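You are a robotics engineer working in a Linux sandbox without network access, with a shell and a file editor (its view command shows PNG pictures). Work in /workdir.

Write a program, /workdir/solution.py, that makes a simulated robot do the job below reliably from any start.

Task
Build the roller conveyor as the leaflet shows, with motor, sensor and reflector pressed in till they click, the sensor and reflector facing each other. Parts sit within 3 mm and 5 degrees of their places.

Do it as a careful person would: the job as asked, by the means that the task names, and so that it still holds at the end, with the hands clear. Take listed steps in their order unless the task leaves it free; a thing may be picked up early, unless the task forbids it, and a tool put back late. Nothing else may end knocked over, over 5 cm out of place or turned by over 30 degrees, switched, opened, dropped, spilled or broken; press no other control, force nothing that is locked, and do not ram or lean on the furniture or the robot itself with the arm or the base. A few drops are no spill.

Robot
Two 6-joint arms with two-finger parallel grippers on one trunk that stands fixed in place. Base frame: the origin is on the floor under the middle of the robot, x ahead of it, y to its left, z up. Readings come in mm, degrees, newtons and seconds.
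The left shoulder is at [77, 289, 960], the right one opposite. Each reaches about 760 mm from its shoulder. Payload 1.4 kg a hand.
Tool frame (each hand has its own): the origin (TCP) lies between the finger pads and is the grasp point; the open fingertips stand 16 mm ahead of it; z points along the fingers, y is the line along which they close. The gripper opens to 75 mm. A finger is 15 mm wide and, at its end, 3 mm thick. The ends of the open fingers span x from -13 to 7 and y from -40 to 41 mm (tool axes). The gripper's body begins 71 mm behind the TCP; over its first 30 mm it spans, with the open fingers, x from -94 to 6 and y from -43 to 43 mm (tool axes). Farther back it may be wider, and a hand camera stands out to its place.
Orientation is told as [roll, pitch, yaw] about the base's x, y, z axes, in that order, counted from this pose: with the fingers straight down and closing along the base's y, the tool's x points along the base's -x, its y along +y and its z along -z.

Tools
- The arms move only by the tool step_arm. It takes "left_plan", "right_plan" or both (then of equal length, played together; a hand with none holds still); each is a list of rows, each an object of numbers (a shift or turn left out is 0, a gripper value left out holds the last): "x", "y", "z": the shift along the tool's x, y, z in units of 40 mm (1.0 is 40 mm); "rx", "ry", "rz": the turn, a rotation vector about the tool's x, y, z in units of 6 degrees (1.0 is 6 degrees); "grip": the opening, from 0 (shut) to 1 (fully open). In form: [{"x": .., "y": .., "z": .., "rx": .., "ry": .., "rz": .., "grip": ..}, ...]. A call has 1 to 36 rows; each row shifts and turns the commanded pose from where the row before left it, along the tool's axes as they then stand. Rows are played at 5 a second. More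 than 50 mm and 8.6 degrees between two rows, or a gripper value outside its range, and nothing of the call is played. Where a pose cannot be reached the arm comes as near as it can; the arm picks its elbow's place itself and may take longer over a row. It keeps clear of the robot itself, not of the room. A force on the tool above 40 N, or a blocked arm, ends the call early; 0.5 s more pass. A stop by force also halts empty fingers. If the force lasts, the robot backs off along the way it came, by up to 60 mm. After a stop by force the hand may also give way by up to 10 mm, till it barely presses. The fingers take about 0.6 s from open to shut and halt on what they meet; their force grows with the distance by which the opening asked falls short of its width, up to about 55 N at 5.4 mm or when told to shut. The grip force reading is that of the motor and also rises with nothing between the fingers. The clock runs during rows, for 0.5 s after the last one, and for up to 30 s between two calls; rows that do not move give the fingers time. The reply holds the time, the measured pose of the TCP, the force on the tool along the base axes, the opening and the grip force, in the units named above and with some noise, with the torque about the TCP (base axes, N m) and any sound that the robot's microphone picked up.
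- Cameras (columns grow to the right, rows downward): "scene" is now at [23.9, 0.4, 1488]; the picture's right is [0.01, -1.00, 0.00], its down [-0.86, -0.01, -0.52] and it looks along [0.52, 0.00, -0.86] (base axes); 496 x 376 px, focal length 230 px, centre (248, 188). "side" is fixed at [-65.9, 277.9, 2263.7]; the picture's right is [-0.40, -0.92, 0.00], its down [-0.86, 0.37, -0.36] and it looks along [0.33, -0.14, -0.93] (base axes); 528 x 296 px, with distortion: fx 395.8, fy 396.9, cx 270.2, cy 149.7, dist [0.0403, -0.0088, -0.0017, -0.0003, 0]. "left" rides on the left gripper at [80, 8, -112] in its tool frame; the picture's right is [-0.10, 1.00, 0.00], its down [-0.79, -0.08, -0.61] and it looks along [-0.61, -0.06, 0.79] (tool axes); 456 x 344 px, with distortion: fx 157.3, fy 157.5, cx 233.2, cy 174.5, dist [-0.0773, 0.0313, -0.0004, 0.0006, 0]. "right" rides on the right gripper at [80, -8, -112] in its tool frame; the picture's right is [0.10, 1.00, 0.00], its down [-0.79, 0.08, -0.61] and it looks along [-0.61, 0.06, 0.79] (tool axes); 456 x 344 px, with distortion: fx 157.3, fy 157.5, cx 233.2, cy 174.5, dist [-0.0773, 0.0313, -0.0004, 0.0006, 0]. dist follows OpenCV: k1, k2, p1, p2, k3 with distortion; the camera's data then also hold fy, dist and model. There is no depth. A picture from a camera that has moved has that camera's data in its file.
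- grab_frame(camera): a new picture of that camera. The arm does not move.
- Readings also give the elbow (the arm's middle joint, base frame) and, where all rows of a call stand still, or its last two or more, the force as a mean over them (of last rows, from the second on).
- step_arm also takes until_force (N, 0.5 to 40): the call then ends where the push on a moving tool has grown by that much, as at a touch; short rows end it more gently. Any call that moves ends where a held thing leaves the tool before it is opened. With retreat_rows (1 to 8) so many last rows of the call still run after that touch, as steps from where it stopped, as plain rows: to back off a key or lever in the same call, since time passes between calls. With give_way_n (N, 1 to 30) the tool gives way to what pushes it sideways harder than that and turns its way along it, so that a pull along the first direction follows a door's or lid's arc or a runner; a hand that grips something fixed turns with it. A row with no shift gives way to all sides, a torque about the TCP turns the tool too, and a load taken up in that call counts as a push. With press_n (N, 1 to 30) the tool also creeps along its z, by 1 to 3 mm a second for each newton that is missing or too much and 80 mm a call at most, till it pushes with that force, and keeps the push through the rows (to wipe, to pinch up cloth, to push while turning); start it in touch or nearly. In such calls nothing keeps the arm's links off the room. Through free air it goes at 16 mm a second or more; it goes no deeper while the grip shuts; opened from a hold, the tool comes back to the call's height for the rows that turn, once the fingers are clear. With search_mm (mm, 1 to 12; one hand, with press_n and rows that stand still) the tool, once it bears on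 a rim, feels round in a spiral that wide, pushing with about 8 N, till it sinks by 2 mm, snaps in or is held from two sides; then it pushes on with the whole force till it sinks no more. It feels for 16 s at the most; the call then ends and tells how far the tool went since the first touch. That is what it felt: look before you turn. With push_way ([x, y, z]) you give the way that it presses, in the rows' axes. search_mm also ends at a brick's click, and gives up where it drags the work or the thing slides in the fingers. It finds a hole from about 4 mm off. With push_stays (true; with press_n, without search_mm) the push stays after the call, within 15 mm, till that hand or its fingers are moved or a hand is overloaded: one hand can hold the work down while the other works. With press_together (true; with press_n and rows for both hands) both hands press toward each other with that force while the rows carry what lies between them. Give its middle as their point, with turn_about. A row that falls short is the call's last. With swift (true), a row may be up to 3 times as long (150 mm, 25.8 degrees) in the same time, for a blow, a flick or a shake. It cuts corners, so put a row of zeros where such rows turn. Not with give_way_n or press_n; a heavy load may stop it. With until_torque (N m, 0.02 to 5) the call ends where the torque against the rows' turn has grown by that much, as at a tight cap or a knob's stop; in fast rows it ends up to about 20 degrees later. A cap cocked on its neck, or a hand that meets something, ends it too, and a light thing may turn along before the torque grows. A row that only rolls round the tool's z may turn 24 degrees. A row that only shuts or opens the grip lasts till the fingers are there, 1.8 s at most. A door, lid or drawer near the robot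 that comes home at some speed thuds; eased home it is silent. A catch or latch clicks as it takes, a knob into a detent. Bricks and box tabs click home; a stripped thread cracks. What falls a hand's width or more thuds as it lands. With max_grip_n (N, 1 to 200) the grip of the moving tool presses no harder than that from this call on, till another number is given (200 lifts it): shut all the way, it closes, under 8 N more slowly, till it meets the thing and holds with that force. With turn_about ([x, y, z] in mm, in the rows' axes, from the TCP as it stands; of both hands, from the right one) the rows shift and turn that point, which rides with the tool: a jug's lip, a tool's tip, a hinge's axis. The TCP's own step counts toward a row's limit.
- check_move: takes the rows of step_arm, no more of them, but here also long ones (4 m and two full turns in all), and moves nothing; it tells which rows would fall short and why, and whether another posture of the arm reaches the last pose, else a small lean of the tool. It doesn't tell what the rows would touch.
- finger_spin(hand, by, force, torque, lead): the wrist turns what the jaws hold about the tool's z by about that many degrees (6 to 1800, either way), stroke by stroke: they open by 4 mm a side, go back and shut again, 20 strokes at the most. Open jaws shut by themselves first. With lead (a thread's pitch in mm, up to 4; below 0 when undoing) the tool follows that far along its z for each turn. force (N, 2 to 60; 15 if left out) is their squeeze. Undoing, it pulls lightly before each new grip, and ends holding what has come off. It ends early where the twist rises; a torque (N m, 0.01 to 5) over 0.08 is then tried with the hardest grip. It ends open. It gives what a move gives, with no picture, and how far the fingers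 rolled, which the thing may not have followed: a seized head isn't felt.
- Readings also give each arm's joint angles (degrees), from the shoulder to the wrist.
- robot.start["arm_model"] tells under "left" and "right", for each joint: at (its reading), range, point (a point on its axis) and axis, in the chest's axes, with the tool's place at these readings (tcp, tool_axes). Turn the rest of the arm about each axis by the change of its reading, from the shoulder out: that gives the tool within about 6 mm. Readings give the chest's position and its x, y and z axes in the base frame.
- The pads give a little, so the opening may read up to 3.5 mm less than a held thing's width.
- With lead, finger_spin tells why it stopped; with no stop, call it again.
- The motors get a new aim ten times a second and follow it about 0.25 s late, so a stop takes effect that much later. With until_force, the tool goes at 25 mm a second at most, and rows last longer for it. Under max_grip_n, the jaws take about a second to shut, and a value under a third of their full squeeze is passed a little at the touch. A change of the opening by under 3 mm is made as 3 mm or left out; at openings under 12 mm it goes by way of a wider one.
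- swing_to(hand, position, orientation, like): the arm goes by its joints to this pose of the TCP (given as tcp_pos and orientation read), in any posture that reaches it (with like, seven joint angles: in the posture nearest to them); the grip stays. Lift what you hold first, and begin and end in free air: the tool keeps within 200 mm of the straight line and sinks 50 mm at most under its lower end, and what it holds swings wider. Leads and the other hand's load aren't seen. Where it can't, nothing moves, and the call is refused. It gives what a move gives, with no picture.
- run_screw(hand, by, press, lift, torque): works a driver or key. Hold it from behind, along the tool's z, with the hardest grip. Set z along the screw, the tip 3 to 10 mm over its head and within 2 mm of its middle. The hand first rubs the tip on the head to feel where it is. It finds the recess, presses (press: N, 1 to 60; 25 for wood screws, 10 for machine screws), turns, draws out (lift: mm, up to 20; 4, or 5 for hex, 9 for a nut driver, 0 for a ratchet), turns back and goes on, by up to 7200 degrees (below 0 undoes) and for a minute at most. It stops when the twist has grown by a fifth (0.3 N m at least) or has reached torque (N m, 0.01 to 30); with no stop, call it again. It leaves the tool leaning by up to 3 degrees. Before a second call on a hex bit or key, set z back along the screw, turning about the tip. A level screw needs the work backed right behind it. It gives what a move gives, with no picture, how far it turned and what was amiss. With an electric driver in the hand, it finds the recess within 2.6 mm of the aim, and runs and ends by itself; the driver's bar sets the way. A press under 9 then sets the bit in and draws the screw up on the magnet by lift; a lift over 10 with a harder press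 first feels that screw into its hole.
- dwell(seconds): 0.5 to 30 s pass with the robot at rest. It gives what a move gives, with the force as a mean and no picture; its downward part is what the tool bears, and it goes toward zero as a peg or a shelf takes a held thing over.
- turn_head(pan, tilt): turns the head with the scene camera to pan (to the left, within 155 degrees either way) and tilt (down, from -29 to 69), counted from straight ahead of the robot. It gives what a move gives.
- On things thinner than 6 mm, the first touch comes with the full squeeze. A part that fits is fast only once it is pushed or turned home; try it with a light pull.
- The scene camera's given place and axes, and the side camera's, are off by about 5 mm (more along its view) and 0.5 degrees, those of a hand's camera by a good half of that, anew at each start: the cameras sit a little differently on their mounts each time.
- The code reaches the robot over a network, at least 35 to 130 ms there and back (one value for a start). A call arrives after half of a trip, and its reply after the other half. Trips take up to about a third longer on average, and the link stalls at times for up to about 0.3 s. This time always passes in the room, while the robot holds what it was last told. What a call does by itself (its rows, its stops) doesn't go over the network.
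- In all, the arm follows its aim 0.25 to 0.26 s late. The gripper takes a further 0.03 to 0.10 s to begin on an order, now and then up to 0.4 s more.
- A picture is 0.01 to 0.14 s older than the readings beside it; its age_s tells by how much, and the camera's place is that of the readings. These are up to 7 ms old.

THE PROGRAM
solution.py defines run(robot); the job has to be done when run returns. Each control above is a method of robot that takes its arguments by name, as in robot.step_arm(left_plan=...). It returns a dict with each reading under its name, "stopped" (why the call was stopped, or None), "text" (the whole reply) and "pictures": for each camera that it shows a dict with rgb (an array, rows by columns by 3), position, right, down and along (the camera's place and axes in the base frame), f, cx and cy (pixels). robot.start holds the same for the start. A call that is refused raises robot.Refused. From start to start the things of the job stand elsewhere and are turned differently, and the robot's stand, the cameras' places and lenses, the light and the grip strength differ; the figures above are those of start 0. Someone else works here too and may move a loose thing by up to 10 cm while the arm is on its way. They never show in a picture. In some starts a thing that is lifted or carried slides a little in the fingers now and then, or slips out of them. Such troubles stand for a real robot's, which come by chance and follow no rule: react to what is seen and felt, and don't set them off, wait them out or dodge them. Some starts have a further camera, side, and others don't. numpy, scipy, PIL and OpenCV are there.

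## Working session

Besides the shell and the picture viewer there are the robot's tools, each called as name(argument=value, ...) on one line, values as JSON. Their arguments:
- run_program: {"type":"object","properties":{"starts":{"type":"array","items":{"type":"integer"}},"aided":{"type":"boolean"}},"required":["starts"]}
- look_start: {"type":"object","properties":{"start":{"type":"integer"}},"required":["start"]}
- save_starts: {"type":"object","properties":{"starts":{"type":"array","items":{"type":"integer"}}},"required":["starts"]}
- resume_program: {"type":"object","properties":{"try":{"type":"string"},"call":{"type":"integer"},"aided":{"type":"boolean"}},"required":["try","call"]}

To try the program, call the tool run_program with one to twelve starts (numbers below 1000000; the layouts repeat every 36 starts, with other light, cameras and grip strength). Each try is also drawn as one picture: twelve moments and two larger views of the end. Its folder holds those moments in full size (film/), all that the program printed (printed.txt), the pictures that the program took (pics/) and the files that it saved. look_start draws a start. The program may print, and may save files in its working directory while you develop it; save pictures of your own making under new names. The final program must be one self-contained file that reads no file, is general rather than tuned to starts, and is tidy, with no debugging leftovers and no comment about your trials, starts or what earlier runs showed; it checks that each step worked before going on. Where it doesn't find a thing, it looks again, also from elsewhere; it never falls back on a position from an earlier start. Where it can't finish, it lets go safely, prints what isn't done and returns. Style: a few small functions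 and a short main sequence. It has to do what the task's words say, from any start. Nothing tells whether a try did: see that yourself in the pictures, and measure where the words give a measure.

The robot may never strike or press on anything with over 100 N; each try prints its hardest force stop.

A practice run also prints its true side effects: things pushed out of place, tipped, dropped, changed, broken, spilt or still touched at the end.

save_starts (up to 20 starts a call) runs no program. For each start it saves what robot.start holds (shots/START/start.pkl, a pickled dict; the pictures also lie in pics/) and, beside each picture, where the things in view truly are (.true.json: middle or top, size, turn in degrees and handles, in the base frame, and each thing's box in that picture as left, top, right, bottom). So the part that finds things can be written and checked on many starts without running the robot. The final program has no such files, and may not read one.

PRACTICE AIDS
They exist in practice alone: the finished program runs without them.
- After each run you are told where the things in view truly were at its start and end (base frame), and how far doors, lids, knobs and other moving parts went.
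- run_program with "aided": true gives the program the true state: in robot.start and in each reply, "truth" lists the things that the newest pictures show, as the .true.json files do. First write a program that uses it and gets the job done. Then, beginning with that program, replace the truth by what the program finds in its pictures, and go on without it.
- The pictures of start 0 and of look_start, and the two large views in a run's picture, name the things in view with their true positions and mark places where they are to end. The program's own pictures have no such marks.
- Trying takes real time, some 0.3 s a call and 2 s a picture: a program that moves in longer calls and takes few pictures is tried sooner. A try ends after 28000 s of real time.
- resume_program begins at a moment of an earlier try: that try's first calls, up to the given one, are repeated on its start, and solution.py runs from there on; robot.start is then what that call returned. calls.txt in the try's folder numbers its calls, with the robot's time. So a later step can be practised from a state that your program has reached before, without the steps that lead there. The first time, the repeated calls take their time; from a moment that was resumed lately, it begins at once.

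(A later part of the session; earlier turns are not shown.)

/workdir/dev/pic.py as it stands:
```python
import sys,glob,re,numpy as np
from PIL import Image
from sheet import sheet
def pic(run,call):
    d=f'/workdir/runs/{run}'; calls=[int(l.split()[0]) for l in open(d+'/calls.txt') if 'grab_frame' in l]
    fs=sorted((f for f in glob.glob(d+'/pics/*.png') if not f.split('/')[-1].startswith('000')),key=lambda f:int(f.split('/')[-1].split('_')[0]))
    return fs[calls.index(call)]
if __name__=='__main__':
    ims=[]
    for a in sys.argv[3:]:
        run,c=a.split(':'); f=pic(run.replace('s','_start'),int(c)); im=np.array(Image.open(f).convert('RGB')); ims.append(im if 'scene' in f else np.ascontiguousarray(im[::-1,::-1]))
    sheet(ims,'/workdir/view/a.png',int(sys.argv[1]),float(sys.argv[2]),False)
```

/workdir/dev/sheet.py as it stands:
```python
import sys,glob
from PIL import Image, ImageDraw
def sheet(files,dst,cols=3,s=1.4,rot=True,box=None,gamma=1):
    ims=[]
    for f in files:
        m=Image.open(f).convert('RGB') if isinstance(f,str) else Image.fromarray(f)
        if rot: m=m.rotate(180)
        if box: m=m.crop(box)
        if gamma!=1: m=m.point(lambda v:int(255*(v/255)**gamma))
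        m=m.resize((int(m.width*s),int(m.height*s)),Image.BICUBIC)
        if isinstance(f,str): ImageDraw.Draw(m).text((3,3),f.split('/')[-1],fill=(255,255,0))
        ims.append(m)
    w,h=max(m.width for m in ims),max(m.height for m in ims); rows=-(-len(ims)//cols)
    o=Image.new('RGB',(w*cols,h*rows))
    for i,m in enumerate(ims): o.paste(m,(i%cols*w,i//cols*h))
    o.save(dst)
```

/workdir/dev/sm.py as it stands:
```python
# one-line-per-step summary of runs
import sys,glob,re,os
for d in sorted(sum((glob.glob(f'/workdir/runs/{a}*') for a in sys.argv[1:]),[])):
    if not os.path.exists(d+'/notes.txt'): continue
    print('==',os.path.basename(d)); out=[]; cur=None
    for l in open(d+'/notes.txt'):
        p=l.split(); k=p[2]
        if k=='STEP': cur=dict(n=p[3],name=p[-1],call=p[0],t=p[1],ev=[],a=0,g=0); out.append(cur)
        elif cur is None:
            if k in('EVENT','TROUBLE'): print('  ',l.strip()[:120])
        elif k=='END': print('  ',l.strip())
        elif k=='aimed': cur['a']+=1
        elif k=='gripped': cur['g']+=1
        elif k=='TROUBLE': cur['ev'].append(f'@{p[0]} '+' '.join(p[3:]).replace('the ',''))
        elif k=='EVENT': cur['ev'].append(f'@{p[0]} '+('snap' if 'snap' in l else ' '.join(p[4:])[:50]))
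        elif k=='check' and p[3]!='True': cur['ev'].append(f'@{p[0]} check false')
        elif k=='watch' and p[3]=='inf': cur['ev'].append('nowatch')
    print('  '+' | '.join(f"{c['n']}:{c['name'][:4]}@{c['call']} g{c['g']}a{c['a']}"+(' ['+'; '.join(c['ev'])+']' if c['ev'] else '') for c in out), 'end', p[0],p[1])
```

run_program(starts=[1,2,4,6,7,8,9,11,14,13,15,23], aided=true)

```text
start 1: the program ran to its end; ended at 351 s after 132 calls; force stops 0; side effects: conv motor is still touched; picture: runs/026_start1/film.png
truly, at the start (base frame, mm): conveyor bed middle [348.0, 99.0, 752.0], turned 172.0 degrees; side frame middle [405.0, 369.0, 775.0], turned -85.0 degrees; guide rail middle [231.0, 402.0, 748.0], turned -79.0 degrees; side frame middle [592.0, 405.0, 775.0], turned 31.0 degrees; guide rail middle [284.0, 374.0, 748.0], turned -93.0 degrees; drive roller middle [296.0, -331.0, 759.0], turned -95.0 degrees; steel roller middle [478.0, -445.0, 751.0], turned -160.0 degrees; steel roller middle [352.0, -71.0, 751.0], turned -100.0 degrees; steel roller middle [191.0, -189.0, 751.0], turned 16.0 degrees; steel roller middle [420.0, -451.0, 751.0], turned -179.0 degrees; end stop middle [597.0, -336.0, 770.0], turned -125.0 degrees; gear motor middle [545.0, -232.0, 754.0], turned 54.0 degrees; light sensor middle [449.0, -193.0, 800.0], turned -104.0 degrees; reflector middle [433.0, -256.0, 800.0], turned -104.0 degrees; roller cradle middle [300.0, -286.0, 746.0], turned -95.0 degrees; post stand middle [440.0, -225.0, 749.0], turned -104.0 degrees
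truly, at the end (base frame, mm): conveyor bed middle [348.0, 99.0, 752.0], turned 172.0 degrees; side frame middle [405.0, 369.0, 775.0], turned -85.0 degrees; guide rail middle [231.0, 402.0, 748.0], turned -79.0 degrees; side frame middle [592.0, 405.0, 775.0], turned 31.0 degrees; guide rail middle [284.0, 374.0, 748.0], turned -93.0 degrees; drive roller middle [296.0, -331.0, 759.0], turned -95.0 degrees; steel roller middle [478.0, -445.0, 751.0], turned -160.0 degrees; steel roller middle [352.0, -71.0, 751.0], turned -100.0 degrees; steel roller middle [191.0, -189.0, 751.0], turned 16.0 degrees; steel roller middle [420.0, -451.0, 751.0], turned -179.0 degrees; end stop middle [597.0, -336.0, 770.0], turned -125.0 degrees; gear motor middle [420.0, 66.0, 892.0], turned 172.0 degrees; light sensor middle [449.0, -193.0, 800.0], turned -104.0 degrees; reflector middle [433.0, -256.0, 800.0], turned -104.0 degrees; conveyor leaflet middle [637.0, 75.0, 873.0], turned -86.0 degrees; post stand middle [440.0, -225.0, 749.0], turned -104.0 degrees
not finished: 0 too many troubles

start 2: the program ran to its end; ended at 1290 s after 728 calls; force stops 0; side effects: none; picture: runs/026_start2/film.png
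truly, at the start (base frame, mm): conveyor bed middle [425.0, 52.0, 752.0], turned -99.0 degrees; side frame middle [446.0, 394.0, 775.0], turned -93.0 degrees; guide rail middle [257.0, 179.0, 748.0], turned 81.0 degrees; side frame middle [603.0, 424.0, 775.0], turned -131.0 degrees; guide rail middle [366.0, 363.0, 748.0], turned -74.0 degrees; drive roller middle [356.0, -333.0, 759.0], turned -100.0 degrees; steel roller middle [349.0, -377.0, 759.0], turned -100.0 degrees; steel roller middle [464.0, -518.0, 751.0], turned 53.0 degrees; steel roller middle [696.0, -230.0, 751.0], turned 82.0 degrees; steel roller middle [248.0, -112.0, 751.0], turned 176.0 degrees; end stop middle [527.0, -410.0, 770.0], turned -93.0 degrees; gear motor middle [517.0, -178.0, 754.0], turned 115.0 degrees; light sensor middle [507.0, -267.0, 800.0], turned -92.0 degrees; reflector middle [504.0, -332.0, 800.0], turned -92.0 degrees; roller cradle middle [364.0, -289.0, 746.0], turned -100.0 degrees; post stand middle [505.0, -299.0, 749.0], turned -92.0 degrees
truly, at the end (base frame, mm): conveyor bed middle [425.0, 52.0, 752.0], turned -99.0 degrees; side frame middle [368.0, 61.0, 786.0], turned -99.0 degrees; guide rail middle [471.0, 44.0, 817.0], turned 81.0 degrees; side frame middle [483.0, 43.0, 786.0], turned 81.0 degrees; guide rail middle [379.0, 59.0, 817.0], turned -99.0 degrees; drive roller middle [439.0, 130.0, 796.0], turned -99.0 degrees; steel roller middle [415.0, -27.0, 796.0], turned -99.0 degrees; steel roller middle [427.0, 52.0, 796.0], turned 81.0 degrees; steel roller middle [421.0, 12.0, 796.0], turned 81.0 degrees; steel roller middle [432.0, 91.0, 796.0], turned -99.0 degrees; end stop middle [408.0, -53.0, 807.0], turned -99.0 degrees; gear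 motor middle [445.0, 130.0, 768.0], turned -99.0 degrees; light sensor middle [333.0, 26.0, 803.0], turned -99.0 degrees; reflector middle [506.0, -1.0, 803.0], turned -100.0 degrees; roller cradle middle [365.0, -288.0, 746.0], turned -101.0 degrees
built 104

start 4: the program ran to its end; ended at 687 s after 275 calls; force stops 1, the hardest at 40 N; side effects: none; picture: runs/026_start4/film.png
truly, at the start (base frame, mm): conveyor bed middle [512.0, 184.0, 752.0], turned -95.0 degrees; side frame middle [479.0, 522.0, 775.0], turned -91.0 degrees; guide rail middle [334.0, 362.0, 748.0], turned -79.0 degrees; side frame middle [609.0, 537.0, 775.0], turned -93.0 degrees; guide rail middle [533.0, 515.0, 748.0], turned -96.0 degrees; drive roller middle [514.0, -340.0, 751.0], turned 40.0 degrees; steel roller middle [415.0, -234.0, 759.0], turned -90.0 degrees; steel roller middle [415.0, -58.0, 759.0], turned -90.0 degrees; steel roller middle [306.0, -76.0, 751.0], turned -135.0 degrees; steel roller middle [415.0, -146.0, 759.0], turned -90.0 degrees; end stop middle [562.0, -250.0, 770.0], turned -104.0 degrees; gear motor middle [573.0, -26.0, 754.0], turned 61.0 degrees; light sensor middle [560.0, -109.0, 800.0], turned -83.0 degrees; reflector middle [567.0, -174.0, 800.0], turned -83.0 degrees; roller cradle middle [415.0, -145.0, 746.0], turned -90.0 degrees; post stand middle [563.0, -142.0, 749.0], turned -83.0 degrees
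truly, at the end (base frame, mm): conveyor bed middle [511.0, 185.0, 752.0], turned -95.0 degrees; side frame middle [309.0, 600.0, 754.0], turned -171.0 degrees; guide rail middle [334.0, 362.0, 748.0], turned -79.0 degrees; side frame middle [653.0, 533.0, 754.0], turned -96.0 degrees; guide rail middle [533.0, 515.0, 748.0], turned -96.0 degrees; drive roller middle [514.0, -340.0, 751.0], turned 40.0 degrees; steel roller middle [415.0, -234.0, 759.0], turned -90.0 degrees; steel roller middle [415.0, -58.0, 759.0], turned -90.0 degrees; steel roller middle [306.0, -76.0, 751.0], turned -135.0 degrees; steel roller middle [415.0, -146.0, 759.0], turned -90.0 degrees; end stop middle [562.0, -250.0, 770.0], turned -104.0 degrees; gear motor middle [526.0, 264.0, 768.0], turned -94.0 degrees; light sensor middle [560.0, -109.0, 800.0], turned -83.0 degrees; reflector middle [567.0, -174.0, 800.0], turned -83.0 degrees; conveyor leaflet middle [790.0, 153.0, 873.0], turned -81.0 degrees
not finished: 1 too many troubles

start 6: the program ran to its end; ended at 1278 s after 675 calls; force stops 0; side effects: none; picture: runs/026_start6/film.png
truly, at the start (base frame, mm): conveyor bed middle [377.0, 101.0, 752.0], turned -92.0 degrees; side frame middle [393.0, 442.0, 775.0], turned -96.0 degrees; guide rail middle [259.0, 358.0, 748.0], turned 78.0 degrees; side frame middle [569.0, 455.0, 775.0], turned 27.0 degrees; guide rail middle [192.0, 504.0, 748.0], turned 82.0 degrees; drive roller middle [242.0, -130.0, 751.0], turned -173.0 degrees; steel roller middle [315.0, -284.0, 759.0], turned -90.0 degrees; steel roller middle [202.0, 10.0, 751.0], turned 28.0 degrees; steel roller middle [608.0, -168.0, 751.0], turned -8.0 degrees; steel roller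 middle [430.0, -406.0, 751.0], turned -93.0 degrees; end stop middle [409.0, -342.0, 770.0], turned -87.0 degrees; gear motor middle [389.0, -116.0, 754.0], turned -56.0 degrees; light sensor middle [465.0, -161.0, 800.0], turned -83.0 degrees; reflector middle [471.0, -225.0, 800.0], turned -83.0 degrees; roller cradle middle [315.0, -195.0, 746.0], turned -90.0 degrees; post stand middle [468.0, -193.0, 749.0], turned -83.0 degrees
truly, at the end (base frame, mm): conveyor bed middle [377.0, 101.0, 752.0], turned -92.0 degrees; side frame middle [435.0, 98.0, 786.0], turned 88.0 degrees; guide rail middle [423.0, 98.0, 817.0], turned -92.0 degrees; side frame middle [319.0, 102.0, 786.0], turned -92.0 degrees; guide rail middle [330.0, 101.0, 817.0], turned -92.0 degrees; drive roller middle [381.0, 180.0, 796.0], turned -92.0 degrees; steel roller middle [376.0, 60.0, 796.0], turned -92.0 degrees; steel roller middle [373.0, 20.0, 796.0], turned -92.0 degrees; steel roller middle [377.0, 100.0, 796.0], turned -92.0 degrees; steel roller middle [377.0, 140.0, 796.0], turned -92.0 degrees; end stop middle [373.0, -6.0, 807.0], turned -92.0 degrees; gear motor middle [387.0, 180.0, 768.0], turned -92.0 degrees; light sensor middle [288.0, 63.0, 803.0], turned -91.0 degrees; reflector middle [464.0, 58.0, 803.0], turned -92.0 degrees
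built 109

start 7: the program ran to its end; ended at 519 s after 246 calls; force stops 0; side effects: none; picture: runs/026_start7/film.png
truly, at the start (base frame, mm): conveyor bed middle [468.0, 194.0, 752.0], turned -2.0 degrees; side frame middle [499.0, 461.0, 775.0], turned -89.0 degrees; guide rail middle [412.0, 429.0, 748.0], turned 88.0 degrees; side frame middle [694.0, 501.0, 775.0], turned -176.0 degrees; guide rail middle [306.0, 535.0, 748.0], turned 100.0 degrees; drive roller middle [329.0, -168.0, 751.0], turned -4.0 degrees; steel roller middle [279.0, -96.0, 751.0], turned -7.0 degrees; steel roller middle [639.0, -360.0, 751.0], turned 25.0 degrees; steel roller middle [530.0, -338.0, 751.0], turned -139.0 degrees; steel roller middle [668.0, -237.0, 751.0], turned -161.0 degrees; end stop middle [544.0, -228.0, 770.0], turned -104.0 degrees; gear motor middle [351.0, 20.0, 754.0], turned 142.0 degrees; light sensor middle [575.0, -79.0, 800.0], turned -112.0 degrees; reflector middle [550.0, -139.0, 800.0], turned -112.0 degrees; roller cradle middle [415.0, -145.0, 746.0], turned -90.0 degrees
truly, at the end (base frame, mm): conveyor bed middle [468.0, 194.0, 752.0], turned -2.0 degrees; side frame middle [470.0, 252.0, 786.0], turned 178.0 degrees; guide rail middle [412.0, 429.0, 748.0], turned 88.0 degrees; side frame middle [694.0, 501.0, 775.0], turned -176.0 degrees; guide rail middle [306.0, 535.0, 748.0], turned 100.0 degrees; drive roller middle [329.0, -168.0, 751.0], turned -4.0 degrees; steel roller middle [279.0, -96.0, 751.0], turned -7.0 degrees; steel roller middle [639.0, -360.0, 751.0], turned 25.0 degrees; steel roller middle [530.0, -338.0, 751.0], turned -139.0 degrees; steel roller middle [668.0, -237.0,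 751.0], turned -161.0 degrees; end stop middle [544.0, -228.0, 770.0], turned -104.0 degrees; gear motor middle [389.0, 205.0, 768.0], turned -3.0 degrees; light sensor middle [575.0, -79.0, 800.0], turned -112.0 degrees; reflector middle [550.0, -139.0, 800.0], turned -112.0 degrees; conveyor leaflet middle [753.0, 126.0, 873.0], turned -97.0 degrees
not finished: 2 too many troubles

start 8: the program ran to its end; ended at 1210 s after 658 calls; force stops 0; side effects: conv side0 is still touched; picture: runs/026_start8/film.png
truly, at the start (base frame, mm): conveyor bed middle [431.0, 117.0, 752.0], turned 92.0 degrees; side frame middle [452.0, 419.0, 775.0], turned -87.0 degrees; guide rail middle [356.0, 455.0, 748.0], turned -78.0 degrees; side frame middle [529.0, 452.0, 775.0], turned -85.0 degrees; guide rail middle [257.0, 407.0, 748.0], turned 95.0 degrees; drive roller middle [377.0, -215.0, 759.0], turned -79.0 degrees; steel roller middle [373.0, -411.0, 751.0], turned -110.0 degrees; steel roller middle [252.0, -107.0, 751.0], turned 157.0 degrees; steel roller middle [360.0, -128.0, 759.0], turned -79.0 degrees; steel roller middle [588.0, -406.0, 751.0], turned 111.0 degrees; end stop middle [635.0, -282.0, 770.0], turned -80.0 degrees; gear motor middle [270.0, -223.0, 754.0], turned 127.0 degrees; light sensor middle [520.0, -82.0, 800.0], turned -113.0 degrees; reflector middle [494.0, -141.0, 800.0], turned -113.0 degrees; roller cradle middle [368.0, -170.0, 746.0], turned -79.0 degrees; post stand middle [507.0, -111.0, 749.0], turned -113.0 degrees
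truly, at the end (base frame, mm): conveyor bed middle [431.0, 118.0, 752.0], turned 92.0 degrees; side frame middle [482.0, 171.0, 834.0], turned 92.0 degrees; guide rail middle [356.0, 455.0, 748.0], turned -78.0 degrees; side frame middle [373.0, 116.0, 786.0], turned -88.0 degrees; guide rail middle [257.0, 407.0, 748.0], turned 95.0 degrees; drive roller middle [377.0, -215.0, 759.0], turned -79.0 degrees; steel roller middle [373.0, -411.0, 751.0], turned -110.0 degrees; steel roller middle [252.0, -107.0, 751.0], turned 157.0 degrees; steel roller middle [360.0, -128.0, 759.0], turned -79.0 degrees; steel roller middle [588.0, -406.0, 751.0], turned 111.0 degrees; end stop middle [635.0, -282.0, 770.0], turned -80.0 degrees; gear motor middle [425.0, 37.0, 768.0], turned 91.0 degrees; light sensor middle [520.0, -82.0, 800.0], turned -113.0 degrees; reflector middle [494.0, -141.0, 800.0], turned -113.0 degrees; conveyor leaflet middle [715.0, 109.0, 873.0], turned -103.0 degrees; roller cradle middle [368.0, -170.0, 746.0], turned -79.0 degrees
not finished: 2 too many troubles

start 9: the program ran to its end; ended at 1084 s after 614 calls; force stops 0; side effects: none; picture: runs/026_start9/film.png
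truly, at the start (base frame, mm): conveyor bed middle [405.0, 108.0, 752.0], turned -82.0 degrees; side frame middle [442.0, 400.0, 775.0], turned -73.0 degrees; guide rail middle [292.0, 435.0, 748.0], turned 112.0 degrees; side frame middle [559.0, 485.0, 775.0], turned -80.0 degrees; guide rail middle [197.0, 319.0, 748.0], turned 90.0 degrees; drive roller middle [215.0, -258.0, 751.0], turned 165.0 degrees; steel roller middle [239.0, 10.0, 751.0], turned 5.0 degrees; steel roller middle [345.0, -140.0, 759.0], turned -98.0 degrees; steel roller middle [555.0, -408.0, 751.0], turned 19.0 degrees; steel roller middle [333.0, -227.0, 759.0], turned -98.0 degrees; end stop middle [456.0, -301.0, 770.0], turned -76.0 degrees; gear motor middle [629.0, -187.0, 754.0], turned -68.0 degrees; light sensor middle [489.0, -111.0, 800.0], turned -88.0 degrees; reflector middle [491.0, -176.0, 800.0], turned -88.0 degrees; roller cradle middle [333.0, -226.0, 746.0], turned -98.0 degrees; conveyor leaflet middle [683.0, 101.0, 873.0], turned -84.0 degrees
truly, at the end (base frame, mm): conveyor bed middle [405.0, 107.0, 752.0], turned -82.0 degrees; side frame middle [462.0, 115.0, 786.0], turned 98.0 degrees; guide rail middle [451.0, 114.0, 817.0], turned -83.0 degrees; side frame middle [348.0, 99.0, 786.0], turned -82.0 degrees; guide rail middle [197.0, 319.0, 748.0], turned 90.0 degrees; drive roller middle [393.0, 186.0, 796.0], turned 98.0 degrees; steel roller middle [406.0, 107.0, 796.0], turned -82.0 degrees; steel roller middle [417.0, 28.0, 796.0], turned -82.0 degrees; steel roller middle [399.0, 147.0, 796.0], turned 98.0 degrees; steel roller middle [409.0, 68.0, 796.0], turned -82.0 degrees; end stop middle [456.0, -301.0, 770.0], turned -76.0 degrees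; gear motor middle [402.0, 188.0, 768.0], turned -82.0 degrees; light sensor middle [489.0, -111.0, 800.0], turned -88.0 degrees; reflector middle [491.0, -176.0, 800.0], turned -88.0 degrees; roller cradle middle [332.0, -229.0, 746.0], turned -98.0 degrees
not finished: 9 too many troubles

start 11: the program ran to its end; ended at 2109 s after 1351 calls; force stops 0; side effects: conv stop is still touched; picture: runs/026_start11/film.png
truly, at the start (base frame, mm): conveyor bed middle [432.0, 131.0, 752.0], turned -175.0 degrees; side frame middle [443.0, 404.0, 775.0], turned -90.0 degrees; guide rail middle [312.0, 452.0, 748.0], turned 87.0 degrees; side frame middle [631.0, 379.0, 775.0], turned 146.0 degrees; guide rail middle [356.0, 389.0, 748.0], turned -91.0 degrees; drive roller middle [348.0, -280.0, 759.0], turned -95.0 degrees; steel roller middle [502.0, -59.0, 751.0], turned -12.0 degrees; steel roller middle [446.0, -174.0, 751.0], turned 175.0 degrees; steel roller middle [330.0, -457.0, 751.0], turned 36.0 degrees; steel roller middle [387.0, -33.0, 751.0], turned -69.0 degrees; end stop middle [460.0, -397.0, 770.0], turned -113.0 degrees; gear motor middle [239.0, -211.0, 754.0], turned -76.0 degrees; light sensor middle [531.0, -219.0, 800.0], turned -87.0 degrees; reflector middle [533.0, -284.0, 800.0], turned -87.0 degrees; roller cradle middle [352.0, -235.0, 746.0], turned -95.0 degrees; post stand middle [532.0, -252.0, 749.0], turned -87.0 degrees
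truly, at the end (base frame, mm): conveyor bed middle [432.0, 131.0, 752.0], turned -175.0 degrees; side frame middle [438.0, 74.0, 786.0], turned 5.0 degrees; guide rail middle [428.0, 178.0, 817.0], turned 5.0 degrees; side frame middle [427.0, 189.0, 786.0], turned -175.0 degrees; guide rail middle [437.0, 85.0, 817.0], turned -175.0 degrees; drive roller middle [512.0, 137.0, 796.0], turned 5.0 degrees; steel roller middle [353.0, 125.0, 796.0], turned 5.0 degrees; steel roller middle [393.0, 126.0, 796.0], turned -175.0 degrees; steel roller middle [473.0, 134.0, 796.0], turned -175.0 degrees; steel roller middle [432.0, 130.0, 796.0], turned 5.0 degrees; end stop middle [329.0, 113.0, 840.0], turned 8.0 degrees; gear motor middle [513.0, 130.0, 768.0], turned -175.0 degrees; light sensor middle [531.0, -219.0, 800.0], turned -87.0 degrees; reflector middle [533.0, -284.0, 800.0], turned -87.0 degrees; roller cradle middle [352.0, -236.0, 746.0], turned -95.0 degrees; conveyor leaflet middle [710.0, 31.0, 873.0], turned -88.0 degrees
not finished: 10 too many troubles

start 14: the program ran to its end; ended at 2405 s after 1181 calls; force stops 1, the hardest at 40 N; side effects: none; picture: runs/026_start14/film.png
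truly, at the start (base frame, mm): conveyor bed middle [515.0, 98.0, 752.0], turned -92.0 degrees; side frame middle [455.0, 451.0, 775.0], turned -108.0 degrees; guide rail middle [359.0, 254.0, 748.0], turned -91.0 degrees; side frame middle [725.0, 411.0, 775.0], turned -17.0 degrees; guide rail middle [296.0, 242.0, 748.0], turned 84.0 degrees; drive roller middle [292.0, -74.0, 751.0], turned 158.0 degrees; steel roller middle [396.0, -413.0, 751.0], turned -56.0 degrees; steel roller middle [327.0, 57.0, 751.0], turned -13.0 degrees; steel roller middle [420.0, -146.0, 759.0], turned -79.0 degrees; steel roller middle [312.0, -194.0, 751.0], turned 24.0 degrees; end stop middle [608.0, -381.0, 770.0], turned -77.0 degrees; gear motor middle [726.0, -323.0, 754.0], turned -48.0 degrees; light sensor middle [546.0, -202.0, 800.0], turned -90.0 degrees; reflector middle [546.0, -267.0, 800.0], turned -90.0 degrees; roller cradle middle [428.0, -188.0, 746.0], turned -79.0 degrees; post stand middle [546.0, -234.0, 749.0], turned -90.0 degrees
truly, at the end (base frame, mm): conveyor bed middle [515.0, 98.0, 752.0], turned -92.0 degrees; side frame middle [572.0, 96.0, 786.0], turned 88.0 degrees; guide rail middle [561.0, 97.0, 817.0], turned -92.0 degrees; side frame middle [457.0, 99.0, 786.0], turned -92.0 degrees; guide rail middle [468.0, 99.0, 817.0], turned 88.0 degrees; drive roller middle [518.0, 178.0, 796.0], turned -92.0 degrees; steel roller middle [516.0, 98.0, 796.0], turned -92.0 degrees; steel roller middle [517.0, 138.0, 796.0], turned 88.0 degrees; steel roller middle [514.0, 18.0, 796.0], turned -92.0 degrees; steel roller middle [515.0, 58.0, 796.0], turned 88.0 degrees; end stop middle [511.0, -8.0, 807.0], turned -92.0 degrees; gear motor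 middle [525.0, 178.0, 768.0], turned -91.0 degrees; light sensor middle [426.0, 61.0, 803.0], turned -91.0 degrees; reflector middle [601.0, 56.0, 803.0], turned -92.0 degrees
not finished: 12 too many troubles

start 13: the program ran to its end; ended at 53 s after 16 calls; force stops 0; side effects: none; picture: runs/026_start13/film.png
truly, at the start (base frame, mm): conveyor bed middle [274.0, 180.0, 752.0], turned -93.0 degrees; side frame middle [390.0, 471.0, 775.0], turned -86.0 degrees; guide rail middle [284.0, 453.0, 748.0], turned 72.0 degrees; side frame middle [596.0, 495.0, 775.0], turned -170.0 degrees; guide rail middle [211.0, 534.0, 748.0], turned 94.0 degrees; drive roller middle [221.0, -46.0, 751.0], turned 163.0 degrees; steel roller middle [634.0, -211.0, 751.0], turned -103.0 degrees; steel roller middle [322.0, -346.0, 751.0], turned 60.0 degrees; steel roller middle [504.0, 22.0, 751.0], turned 47.0 degrees; steel roller middle [628.0, -127.0, 751.0], turned 76.0 degrees; end stop middle [496.0, -281.0, 770.0], turned -113.0 degrees; gear motor middle [480.0, 130.0, 754.0], turned -53.0 degrees; light sensor middle [466.0, -112.0, 800.0], turned -99.0 degrees; reflector middle [455.0, -176.0, 800.0], turned -99.0 degrees; roller cradle middle [315.0, -145.0, 746.0], turned -90.0 degrees; conveyor leaflet middle [670.0, 151.0, 873.0], turned -92.0 degrees
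truly, at the end (base frame, mm): conveyor bed middle [274.0, 180.0, 752.0], turned -93.0 degrees; side frame middle [390.0, 471.0, 775.0], turned -86.0 degrees; guide rail middle [284.0, 453.0, 748.0], turned 72.0 degrees; side frame middle [596.0, 495.0, 775.0], turned -170.0 degrees; guide rail middle [211.0, 534.0, 748.0], turned 94.0 degrees; drive roller middle [221.0, -46.0, 751.0], turned 163.0 degrees; steel roller middle [634.0, -211.0, 751.0], turned -103.0 degrees; steel roller middle [322.0, -346.0, 751.0], turned 60.0 degrees; steel roller middle [504.0, 22.0, 751.0], turned 47.0 degrees; steel roller middle [628.0, -127.0, 751.0], turned 76.0 degrees; end stop middle [496.0, -281.0, 770.0], turned -113.0 degrees; gear motor middle [480.0, 130.0, 754.0], turned -53.0 degrees; light sensor middle [466.0, -112.0, 800.0], turned -99.0 degrees; reflector middle [455.0, -176.0, 800.0], turned -99.0 degrees; roller cradle middle [315.0, -145.0, 746.0], turned -90.0 degrees; post stand middle [460.0, -144.0, 749.0], turned -99.0 degrees
not finished: -1 the left arm was held up

start 15: the program ran to its end; ended at 1618 s after 946 calls; force stops 0; side effects: none; picture: runs/026_start15/film.png
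truly, at the start (base frame, mm): conveyor bed middle [494.0, -32.0, 752.0], turned 98.0 degrees; side frame middle [467.0, 320.0, 775.0], turned -78.0 degrees; guide rail middle [393.0, 330.0, 748.0], turned 97.0 degrees; side frame middle [663.0, 314.0, 775.0], turned -149.0 degrees; guide rail middle [298.0, 150.0, 748.0], turned 80.0 degrees; drive roller middle [674.0, -469.0, 751.0], turned -14.0 degrees; steel roller middle [398.0, -414.0, 759.0], turned -99.0 degrees; steel roller middle [425.0, -240.0, 759.0], turned -99.0 degrees; steel roller middle [334.0, -518.0, 751.0], turned 10.0 degrees; steel roller middle [310.0, -248.0, 751.0], turned -162.0 degrees; end stop middle [570.0, -406.0, 770.0], turned -117.0 degrees; gear motor middle [517.0, -579.0, 754.0], turned 36.0 degrees; light sensor middle [553.0, -238.0, 800.0], turned -88.0 degrees; reflector middle [554.0, -303.0, 800.0], turned -88.0 degrees; roller cradle middle [412.0, -326.0, 746.0], turned -99.0 degrees; post stand middle [553.0, -271.0, 749.0], turned -88.0 degrees
truly, at the end (base frame, mm): conveyor bed middle [494.0, -32.0, 752.0], turned 98.0 degrees; side frame middle [437.0, -40.0, 786.0], turned -82.0 degrees; guide rail middle [448.0, -39.0, 817.0], turned 99.0 degrees; side frame middle [551.0, -23.0, 786.0], turned 98.0 degrees; guide rail middle [539.0, -25.0, 817.0], turned 98.0 degrees; drive roller middle [505.0, -111.0, 796.0], turned -81.0 degrees; steel roller middle [487.0, 7.0, 796.0], turned -81.0 degrees; steel roller middle [482.0, 48.0, 796.0], turned -81.0 degrees; steel roller middle [499.0, -71.0, 796.0], turned 99.0 degrees; steel roller middle [493.0, -32.0, 796.0], turned -81.0 degrees; end stop middle [480.0, 73.0, 807.0], turned -82.0 degrees; gear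 motor middle [498.0, -112.0, 768.0], turned 98.0 degrees; light sensor middle [575.0, 20.0, 803.0], turned 98.0 degrees; reflector middle [401.0, -5.0, 803.0], turned 98.0 degrees; roller cradle middle [412.0, -326.0, 746.0], turned -99.0 degrees
built 125

start 23: the program ran to its end; ended at 1404 s after 774 calls; force stops 0; side effects: none; picture: runs/026_start23/film.png
truly, at the start (base frame, mm): conveyor bed middle [512.0, 57.0, 752.0], turned -95.0 degrees; side frame middle [431.0, 435.0, 775.0], turned -93.0 degrees; guide rail middle [298.0, 353.0, 748.0], turned 99.0 degrees; side frame middle [696.0, 449.0, 775.0], turned -61.0 degrees; guide rail middle [370.0, 339.0, 748.0], turned 87.0 degrees; drive roller middle [560.0, -448.0, 751.0], turned 20.0 degrees; steel roller middle [296.0, -295.0, 751.0], turned 169.0 degrees; steel roller middle [315.0, -41.0, 751.0], turned -153.0 degrees; steel roller middle [432.0, -182.0, 759.0], turned -88.0 degrees; steel roller middle [707.0, -328.0, 751.0], turned 103.0 degrees; end stop middle [559.0, -344.0, 770.0], turned -97.0 degrees; gear motor middle [627.0, -216.0, 754.0], turned 34.0 degrees; light sensor middle [545.0, -201.0, 800.0], turned -101.0 degrees; reflector middle [533.0, -265.0, 800.0], turned -101.0 degrees; roller cradle middle [433.0, -224.0, 746.0], turned -88.0 degrees; post stand middle [539.0, -233.0, 749.0], turned -101.0 degrees
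truly, at the end (base frame, mm): conveyor bed middle [512.0, 57.0, 752.0], turned -95.0 degrees; side frame middle [570.0, 52.0, 786.0], turned 85.0 degrees; guide rail middle [466.0, 62.0, 817.0], turned -95.0 degrees; side frame middle [455.0, 62.0, 786.0], turned -95.0 degrees; guide rail middle [559.0, 54.0, 817.0], turned -95.0 degrees; drive roller middle [519.0, 137.0, 796.0], turned 85.0 degrees; steel roller middle [512.0, 58.0, 796.0], turned 85.0 degrees; steel roller middle [515.0, 97.0, 796.0], turned -95.0 degrees; steel roller middle [509.0, 18.0, 796.0], turned -95.0 degrees; steel roller middle [505.0, -22.0, 796.0], turned 85.0 degrees; end stop middle [501.0, -48.0, 807.0], turned -95.0 degrees; gear motor middle [526.0, 137.0, 768.0], turned -95.0 degrees; light sensor middle [422.0, 25.0, 803.0], turned -95.0 degrees; reflector middle [597.0, 10.0, 803.0], turned -95.0 degrees
built 127
```

```bash
cd /workdir; python dev/sm.py 026 | sed -E 's/ [0-9]+:[a-z]{4}@[0-9]+ g[12]a[12]( \[@[0-9]+ snap\])? \|//g' | cut -c1-700
```

```text
== 026_start1
  0:moto@46 g2a1 [@122 [right hand out of reach, approached as far as the; @122 right arm was held up; @126 [left hand out of reach, approached as far as the ; @126 left arm was held up; @127 [right hand out of reach, approached as far as the; @127 right arm was held up; @131 [left hand out of reach, approached as far as the ; @131 left arm was held up; @132 no clear way for left arm] end 132 351s
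== 026_start11
  2:fram@181 g1a1 [@185 something has been moved] | 8:rail@503 g1a1 [@508 no way to grasp guide rail] | 10:stop@580 g1a32 [@735 end stop does not go in; @877 end stop does not go in; @1027 end stop does not go in; @1180 end stop does not go in; @1351 end stop does not go in] end 1351 2109s
== 026_start13
   16 53s EVENT step_arm [left hand out of reach, approached as far as the arm can: row 29 (row 29: the arm would meet the 
   end 16 53s
== 026_start14
  0:moto@45 g3a5 [@206 snap] | 7:roll@514 g4a3 [@530 right arm does not reach; @541 right arm does not reach; @571 right arm does not reach; @627 [stopped in row 11 (right hand): the force on the ; @627 right arm was held up] | 10:stop@787 g1a3 | 12:refl@903 g2a2 [@990 snap; @994 bed is not where it was; @1001 something has been moved; @1061 not found: reflector; @1120 not found: reflector; @1181 not found: reflector] end 1181 2405s
== 026_start15
   946 1618s END motor 0.2,-1.3,-0.3 y-180 t0 |  frame 0.0,0.1,-0.1 y0 t0 |  frame 1.0,-0.2,-0.1 y0 t0 | roller 0.2,0.1,-0.3 y1 t45 | roller 0.7,0.5,-0.3 y1 t15 | roller 0.1,1.0,-0.3 y1 t15 | roller -0.4,1.5,-0.3 y1 t45 | roller 0.9,0.7,-0.3 y1 t15 | e rail -0.5,0.5,-0.4 y1 t0 | e rail 0.7,0.5,-0.4 y0 t0 | d stop -0.1,-0.7,-0.6 y0 t0 | sensor 0.2,0.6,-0.3 y0 t0 | lector -0.3,0.3,-0.3 y0 t0
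  0:moto@44 g4a8 [@178 [stopped in row 6 (right hand): the arm was blocke; @201 right arm does not reach; @227 [stopped in row 9 (right hand): the held thing lef; @227 right arm was held up; @239 motor is not where it was; @314 snap] | 12:refl@900 g1a1 [@935 snap] end 946 1618s
== 026_start2
   728 1290s END motor -0.2,-0.9,-0.3 y-180 t0 |  frame -0.2,1.2,-0.1 y0 t0 |  frame 0.0,-0.2,-0.1 y0 t0 | roller 0.8,1.6,-0.3 y0 t45 | roller 0.4,0.8,-0.3 y0 t15 | roller -0.3,2.0,-0.3 y0 t15 | roller 0.1,2.3,-0.3 y0 t15 | roller -0.4,2.5,-0.3 y0 t15 | e rail 0.7,0.7,-0.4 y0 t0 | e rail 0.3,-0.5,-0.4 y0 t0 | d stop 0.4,-0.4,-0.6 y0 t0 | sensor 0.1,1.2,-0.3 y0 t0 | lector -0.3,0.3,-0.3 y-1 t0
  2:fram@184 g1a1 [@189 side frame is not where it was] | 5:roll@328 g1a3 | 9:rail@554 g1a1 [@558 no way to grasp guide rail] | 12:refl@685 g1a1 [@718 snap] end 728 1290s
== 026_start23
   774 1404s END motor -0.9,-1.5,-0.3 y-180 t0 |  frame -0.1,0.7,-0.1 y0 t0 |  frame -0.0,0.3,-0.1 y0 t0 | roller -0.3,0.0,-0.3 y0 t15 | roller -0.1,-0.5,-0.3 y0 t15 | roller -1.0,-0.1,-0.3 y0 t15 | roller -0.9,0.4,-0.3 y0 t15 | roller -0.7,-0.1,-0.3 y0 t15 | e rail -1.1,1.1,-0.4 y0 t0 | e rail -1.0,-0.3,-0.4 y0 t0 | d stop -0.4,-1.8,-0.6 y0 t0 | sensor -0.3,1.1,-0.3 y0 t0 | lector -0.6,0.8,-0.3 y0 t0
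  0:moto@45 g3a2 [@132 left arm does not reach; @156 snap] | 4:roll@317 g1a4 | 10:stop@624 g1a3 | 12:refl@725 g1a1 [@764 snap] end 774 1404s
== 026_start4
  0:moto@46 g1a4 [@154 snap] | 1:fram@159 g0a0 [@170 something has been moved; @189 [stopped in row 3 (left hand): the force on the to; @189 left arm was held up; @196 something has been moved; @213 side frame is not where it was; @275 not found: side frame] end 275 687s
== 026_start6
   675 1278s END motor 0.7,-1.3,-0.3 y-180 t0 |  frame 1.0,0.6,-0.1 y0 t0 |  frame 1.0,-0.5,-0.1 y0 t0 | roller 0.9,1.2,-0.3 y0 t15 | roller 1.0,-1.4,-0.3 y0 t15 | roller 1.0,0.0,-0.3 y0 t15 | roller 1.0,0.4,-0.3 y0 t45 | roller 1.1,-1.2,-0.3 y0 t15 | e rail 1.4,0.1,-0.4 y0 t0 | e rail 1.6,-1.0,-0.4 y0 t0 | d stop 1.1,-0.3,-0.6 y0 t0 | sensor 1.1,0.4,-0.3 y1 t0 | lector -0.1,0.4,-0.3 y0 t0
  0:moto@47 g3a1 [@144 snap] | 5:roll@350 g1a4 | 12:refl@637 g1a1 [@665 snap] end 675 1278s
== 026_start7
  1:fram@152 g1a4 | 2:fram@223 g0a0 [@226 no way to grasp side frame; @231 no way to grasp side frame; @236 no way to grasp side frame; @241 no way to grasp side frame; @246 no way to grasp side frame] end 246 519s
== 026_start8
  0:moto@48 g3a1 [@145 snap] | 2:fram@196 g1a24 [@201 side frame is not where it was; @311 side frame does not go in; @430 side frame does not go in; @554 side frame does not go in; @658 side frame does not go in] end 658 1210s
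== 026_start9
  0:moto@48 g2a2 [@129 [stopped in row 6 (right hand): the arm was blocke; @130 [stopped in row 10 (right hand): the arm was block; @148 snap] | 9:rail@581 g0a0 [@584 no way to grasp guide rail; @591 no way to grasp guide rail; @602 [left hand out of reach, approached as far as the ; @602 left arm was held up; @607 no way to grasp guide rail; @614 no way to grasp guide rail] end 614 1084s
```

```bash
cd /workdir/runs; f(){ awk -v a=$2 -v b=$3 '$1>=a&&$1<=b' 026_start$1/notes.txt | grep -vE "^[0-9]+ [0-9]+s (view|nudge|twins)" | sed 's/^\([0-9]*\) [0-9]*s /\1 /' | cut -c1-${4:-125}; }; f 1 112 127 260; grep -A4 "^122 " 026_start1/trace.txt | cut -c1-150; echo; f 13 0 16 260 | tail -4;  echo; f 4 159 213
```

```text
112 load 0.68 90.11 [1.0 -0.1 -0.8 -0.0 -0.1 -0.1] 27.50
112 both [3.3 -0.1 48.8 -0.2 -0.6 0.1] true [-80.3 10.9 64.8] err [0.4 0.7 1.2]
112 corner [0.7 inf -0.7 4.3] 2
114 bed [2.3 4.7 14.5 5.1 -3.8 -0.0] true [-83.1 9.5 30.8] err [-0.1 0.2 1.3]
116 bed [2.5 5.2 13.2 5.6 -3.6 -0.4] true [-84.0 8.4 28.8] err [0.6 1.5 1.9]
118 bed [1.2 6.0 8.7 5.5 -3.3 0.2] true [-85.0 8.3 24.8] err [0.6 0.4 1.4]
120 bed [1.7 5.2 13.1 5.7 -3.4 0.0] true [-84.0 8.4 28.8] err [0.5 0.8 1.8]
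120 aimed [0.4 0.5 -0.5 -0.4 0.7 -0.1] [0.3 0.3 1.0] 4
121 dipped 4.60 [3.8 4.3 5.2 5.3 -4.1 0.0]
122 EVENT step_arm [right hand out of reach, approached as far as the arm can: row 1 (row 1: the arm would meet the other arm; short by 6.0 mm and 0.0 degrees)]
122 TROUBLE the right arm was held up
126 EVENT step_arm [left hand out of reach, approached as far as the arm can: row 8 (row 8: the arm would meet the other arm; short by 12.0 mm and 2.0 degrees)]
126 TROUBLE the left arm was held up
127 EVENT step_arm [right hand out of reach, approached as far as the arm can: row 1 (row 1: the arm would meet the other arm; short by 12.0 mm and 1.0 degrees)]
127 TROUBLE the right arm was held up
122 r 3 q 48.62 64.94 -40.97 -39.44 2.50 34.52 lag 1.49 2.06 -1.17 0.86 0.50 -1.17 bias 0.03 -0.60 -0.40 -0.08 -0.06 0.07 F [-3.9, -4.4, 2.8] w 27.5
[[ 48.6  66.3 -40.6 -39.9   2.5  34.8]
 [ 49.8  66.8 -41.7 -38.7   3.1  33.7]
 [ 50.1  67.  -42.1 -38.6   3.   33.3]
 [ 50.1  67.  -42.1 -38.6   3.   33.3]]

4 find end stop 0.65 0.75 [495.2 -277.2 769.9] off [-0.8 3.8 -0.1]
4 find sensor 0.65 0.75 [465.2 -109.8 799.9] off [-0.8 2.2 -0.2]
4 find side frame 0.65 0.66 [596.8 495.0 774.5] off [0.8 -0.0 -0.5]
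16 EVENT step_arm [left hand out of reach, approached as far as the arm can: row 29 (row 29: the arm would meet the robot's body; short by 3.0 mm and 0.0 degrees)]

159 check True 0.65 95.76 [1.2 0.6 -0.4 -0.9 -2.1 -0.7] true [-80.0 8.1 16.8] err [0.0 0.4 0.3]
159 STEP 1 side frame
164 find steel roller 0.80 0.78 [310.5 -76.3 751.0] off [4.5 -0.3 -0.0]
164 find steel roller 0.65 0.78 [310.5 -76.3 751.0] off [4.5 -0.3 -0.0]
167 spot [304.2 -70.2 750.6] steel roller True
167 refresh steel roller 1.00 0.55 3.64 off [3.8 -1.1 0.0]
167 refresh steel roller 0.88 0.80 2.78 off [2.5 -4.0 -0.2]
170 refresh side frame 0.42 0.07 206.10 off [-0.3 -4.1 21.2]
170 TROUBLE something has been moved
175 follow 1.18 1.99 off [2.4 -3.4 -1.0]
178 find side frame 0.80 0.55 [309.8 582.1 774.7] off [0.8 -17.9 20.7]
178 find side frame 0.65 0.55 [309.8 582.1 774.7] off [0.8 -17.9 20.7]
180 spot [309.8 582.1 774.7] None True
180 refresh guide rail 0.71 1.09 3.03 off [4.4 -4.8 -0.0]
180 find side frame 0.70 0.43 [315.7 589.0 772.9] off [6.7 -11.0 18.9]
180 find side frame 0.55 0.43 [315.7 589.0 772.9] off [6.7 -11.0 18.9]
183 spot [640.0 -195.0 755.0] None True
183 refresh sensor 0.95 0.84 2.69 off [4.8 0.4 -1.9]
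183 refresh reflector 0.95 0.89 2.38 off [4.8 -1.8 -0.5]
183 find side frame 0.70 0.55 [309.8 582.1 774.7] off [0.8 -17.9 20.7]
183 find side frame 0.55 0.55 [309.8 582.1 774.7] off [0.8 -17.9 20.7]
186 spot [316.7 589.1 765.6] side frame True
186 refresh side frame 0.94 0.36 282.91 off [28.3 27.5 20.6]
186 refresh guide rail 1.00 1.23 1.74 off [3.6 -3.8 -0.5]
186 find side frame 0.70 0.31 [318.2 623.1 774.5] off [9.2 23.1 20.5]
186 find side frame 0.55 0.31 [318.2 623.1 774.5] off [9.2 23.1 20.5]
188 spot [655.0 510.0 755.0] None True
188 refresh guide rail 0.94 1.18 3.58 off [3.7 -2.5 -3.3]
188 find side frame 0.70 0.55 [309.8 582.1 774.7] off [0.8 -17.9 20.7]
188 find side frame 0.55 0.55 [309.8 582.1 774.7] off [0.8 -17.9 20.7]
189 EVENT step_arm [stopped in row 3 (left hand): the force on the tool passed its limit at 40 N (the readings are from after
189 TROUBLE the left arm was held up
194 follow 1.18 2.00 off [2.4 -3.3 -1.0]
196 refresh side frame 0.84 0.37 257.79 off [-12.3 29.6 20.7]
196 TROUBLE something has been moved
199 follow 1.18 2.02 off [2.3 -3.4 -1.0]
201 find side frame 0.80 0.56 [306.5 581.4 774.8] off [-2.5 -18.6 20.8]
201 find side frame 0.65 0.56 [306.5 581.4 774.8] off [-2.5 -18.6 20.8]
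203 spot [306.5 581.4 774.8] None True
203 find side frame 0.70 0.27 [315.0 587.7 774.4] off [6.0 -12.3 20.4]
203 find side frame 0.55 0.27 [315.0 587.7 774.4] off [6.0 -12.3 20.4]
206 spot [625.0 -195.0 755.0] None True
206 refresh stand 0.86 1.15 3.05 off [3.4 -2.5 0.7]
206 refresh sensor 0.94 0.79 1.82 off [4.5 1.7 -1.3]
206 refresh reflector 0.95 0.95 1.61 off [4.9 -0.4 -0.4]
206 refresh end stop 0.88 0.98 1.90 off [3.7 -3.4 0.6]
206 find side frame 0.70 0.56 [306.5 581.4 774.8] off [-2.5 -18.6 20.8]
206 find side frame 0.55 0.56 [306.5 581.4 774.8] off [-2.5 -18.6 20.8]
209 spot [313.4 588.3 765.7] side frame True
209 refresh side frame 0.98 0.45 276.48 off [-35.8 20.4 21.1]
209 refresh guide rail 0.90 1.20 3.72 off [2.6 -2.7 -0.1]
211 refresh side frame 0.99 0.42 4.38 off [-37.9 20.7 18.6]
211 refresh guide rail 0.78 1.13 2.28 off [0.4 -2.7 -0.5]
211 take side frame 0.89 left 5 26.00
213 refresh side frame 0.83 0.32 37.49 off [-6.2 39.3 20.7]
213 refresh guide rail 0.86 1.22 2.46 off [3.7 -1.7 0.5]
213 TROUBLE the side frame is not where it was
```

```bash
cd /workdir/dev; awk '$1<=62' ../runs/026_start4/notes.txt | grep -E "frame|spot|follow" | sed 's/^\([0-9]*\) [0-9]*s /\1 /' | cut -c1-110; ls ../runs/026_start4/film | head -20; grep -n "grab_frame" ../runs/026_start4/calls.txt | awk -F: '{print $2}' | awk '$1<70{printf "%s ",$1}'; grep -c . ../runs/026_start4/calls.txt
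```

```text
4 find side frame 0.80 0.94 [607.9 527.8 774.7] off [-1.1 -9.2 -0.3]
4 find side frame 0.80 0.80 [480.6 518.3 774.8] off [1.6 -3.7 -0.2]
4 find side frame 0.65 0.80 [480.6 518.3 774.8] off [1.6 -3.7 -0.2]
46 follow 1.21 0.84 off [1.8 -3.6 -1.1]
50 spot [613.1 519.5 765.6] side frame True
50 refresh side frame 1.00 0.90 10.08 off [5.5 -3.1 -3.4]
52 spot [486.2 510.2 765.6] side frame True
52 refresh side frame 1.00 0.85 5.31 off [4.3 -1.9 -3.4]
52 refresh side frame 0.92 0.96 3.30 off [2.8 -2.6 -1.9]
54 spot [336.4 355.3 748.0] guide rail True
57 spot [579.4 -25.7 752.7] motor True
59 spot [304.5 -70.2 750.6] steel roller True
61 spot [569.2 -130.3 743.8] stand True
00_0s.png
01_36s.png
02_86s.png
03_117s.png
04_164s.png
05_214s.png
06_300s.png
07_369s.png
08_439s.png
09_487s.png
10_650s.png
11_687s.png
4 6 8 10 12 14 16 18 20 23 26 28 30 32 34 36 38 40 42 46 48 50 52 54 57 59 61 63 65 67 275
```

```bash
cd /workdir/dev; python pic.py 3 1 026s4:46 026s4:50 026s4:52 026s4:164 026s4:170 026s4:194; awk '$1>=158&&$1<=170' ../runs/026_start4/trace.txt | cut -c1-150;  awk '$1>=61&&$1<=160' ../runs/026_start4/notes.txt | grep -E "refresh side|take|watch|refresh steel" | cut -c1-100
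```

```text
160 l 36 q 65.92 30.26 6.38 -24.59 7.40 -6.38 lag -4.66 -19.49 -7.70 9.80 -3.23 2.21 bias -0.21 -0.22 -0.66 1.59 1.01 0.37 F [2.4, 5.3, -0.1] w 65.5
161 l 4 q 67.81 29.16 7.35 -24.95 6.99 -3.82 lag -4.46 -19.52 -7.75 10.08 -3.53 1.34 bias -0.21 -0.22 -0.66 1.59 1.01 0.37 F [2.0, 3.9, -0.9] w 65.5
162 r 36 q -60.65 14.73 -0.79 -12.56 -2.31 0.42 lag -0.67 -1.17 -0.57 -0.16 0.71 0.53 bias 0.02 -0.01 0.05 -0.11 -0.02 0.03 F [0.3, -0.1, -2.8] w 74.9
165 l 11 q 64.14 7.40 6.88 -17.82 1.97 -3.77 lag -5.33 -14.68 -14.80 11.81 -2.22 1.55 bias -3.80 -17.42 -6.77 9.22 -2.69 0.64 F [-0.7, 0.8, -2.2] w 65
166 r 24 q 44.56 18.53 9.14 -35.89 0.47 -2.31 lag 0.69 0.76 1.34 -1.06 0.30 -0.29 bias -0.01 -0.01 0.02 -0.08 -0.00 0.01 F [0.5, -0.8, 2.0] w 74.9
168 r 25 q -60.68 14.47 -0.64 -12.65 -2.11 0.45 lag -0.64 -1.05 -0.69 0.00 -0.05 0.49 bias 0.02 -0.03 0.07 -0.04 -0.02 0.02 F [0.0, 0.3, -2.7] w 74.9
169 l 20 q 31.16 51.28 -12.02 -48.87 -4.66 0.21 lag -6.76 -14.79 -9.26 9.32 7.40 0.40 bias -0.93 -3.17 -2.76 2.19 -0.45 0.17 F [-6.6, -2.9, 1.7] w 74.
63 164s refresh steel roller 0.88 0.57 4.06 off [5.3 8.2 -0.1]
63 164s refresh steel roller 0.88 0.79 4.65 off [4.7 -7.0 -0.3]
63 164s refresh steel roller 0.88 0.81 3.55 off [4.8 -5.0 -0.2]
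65 169s refresh steel roller 1.00 0.57 149.21 off [129.7 5.4 0.1]
67 172s refresh steel roller 0.95 0.51 2.13 off [130.6 7.2 -0.3]
71 188s refresh steel roller 0.90 0.46 3.58 off [133.4 5.8 1.2]
71 188s take motor 10.10 left 91 75.00
73 203s refresh steel roller 0.96 0.27 4.87 off [130.9 8.2 -1.1]
86 228s watch 17.40 407.38 73.91
103 256s watch 20.62 407.38 78.27
120 279s watch 15.97 407.37 76.75
139 309s watch 17.15 407.37 76.40
```

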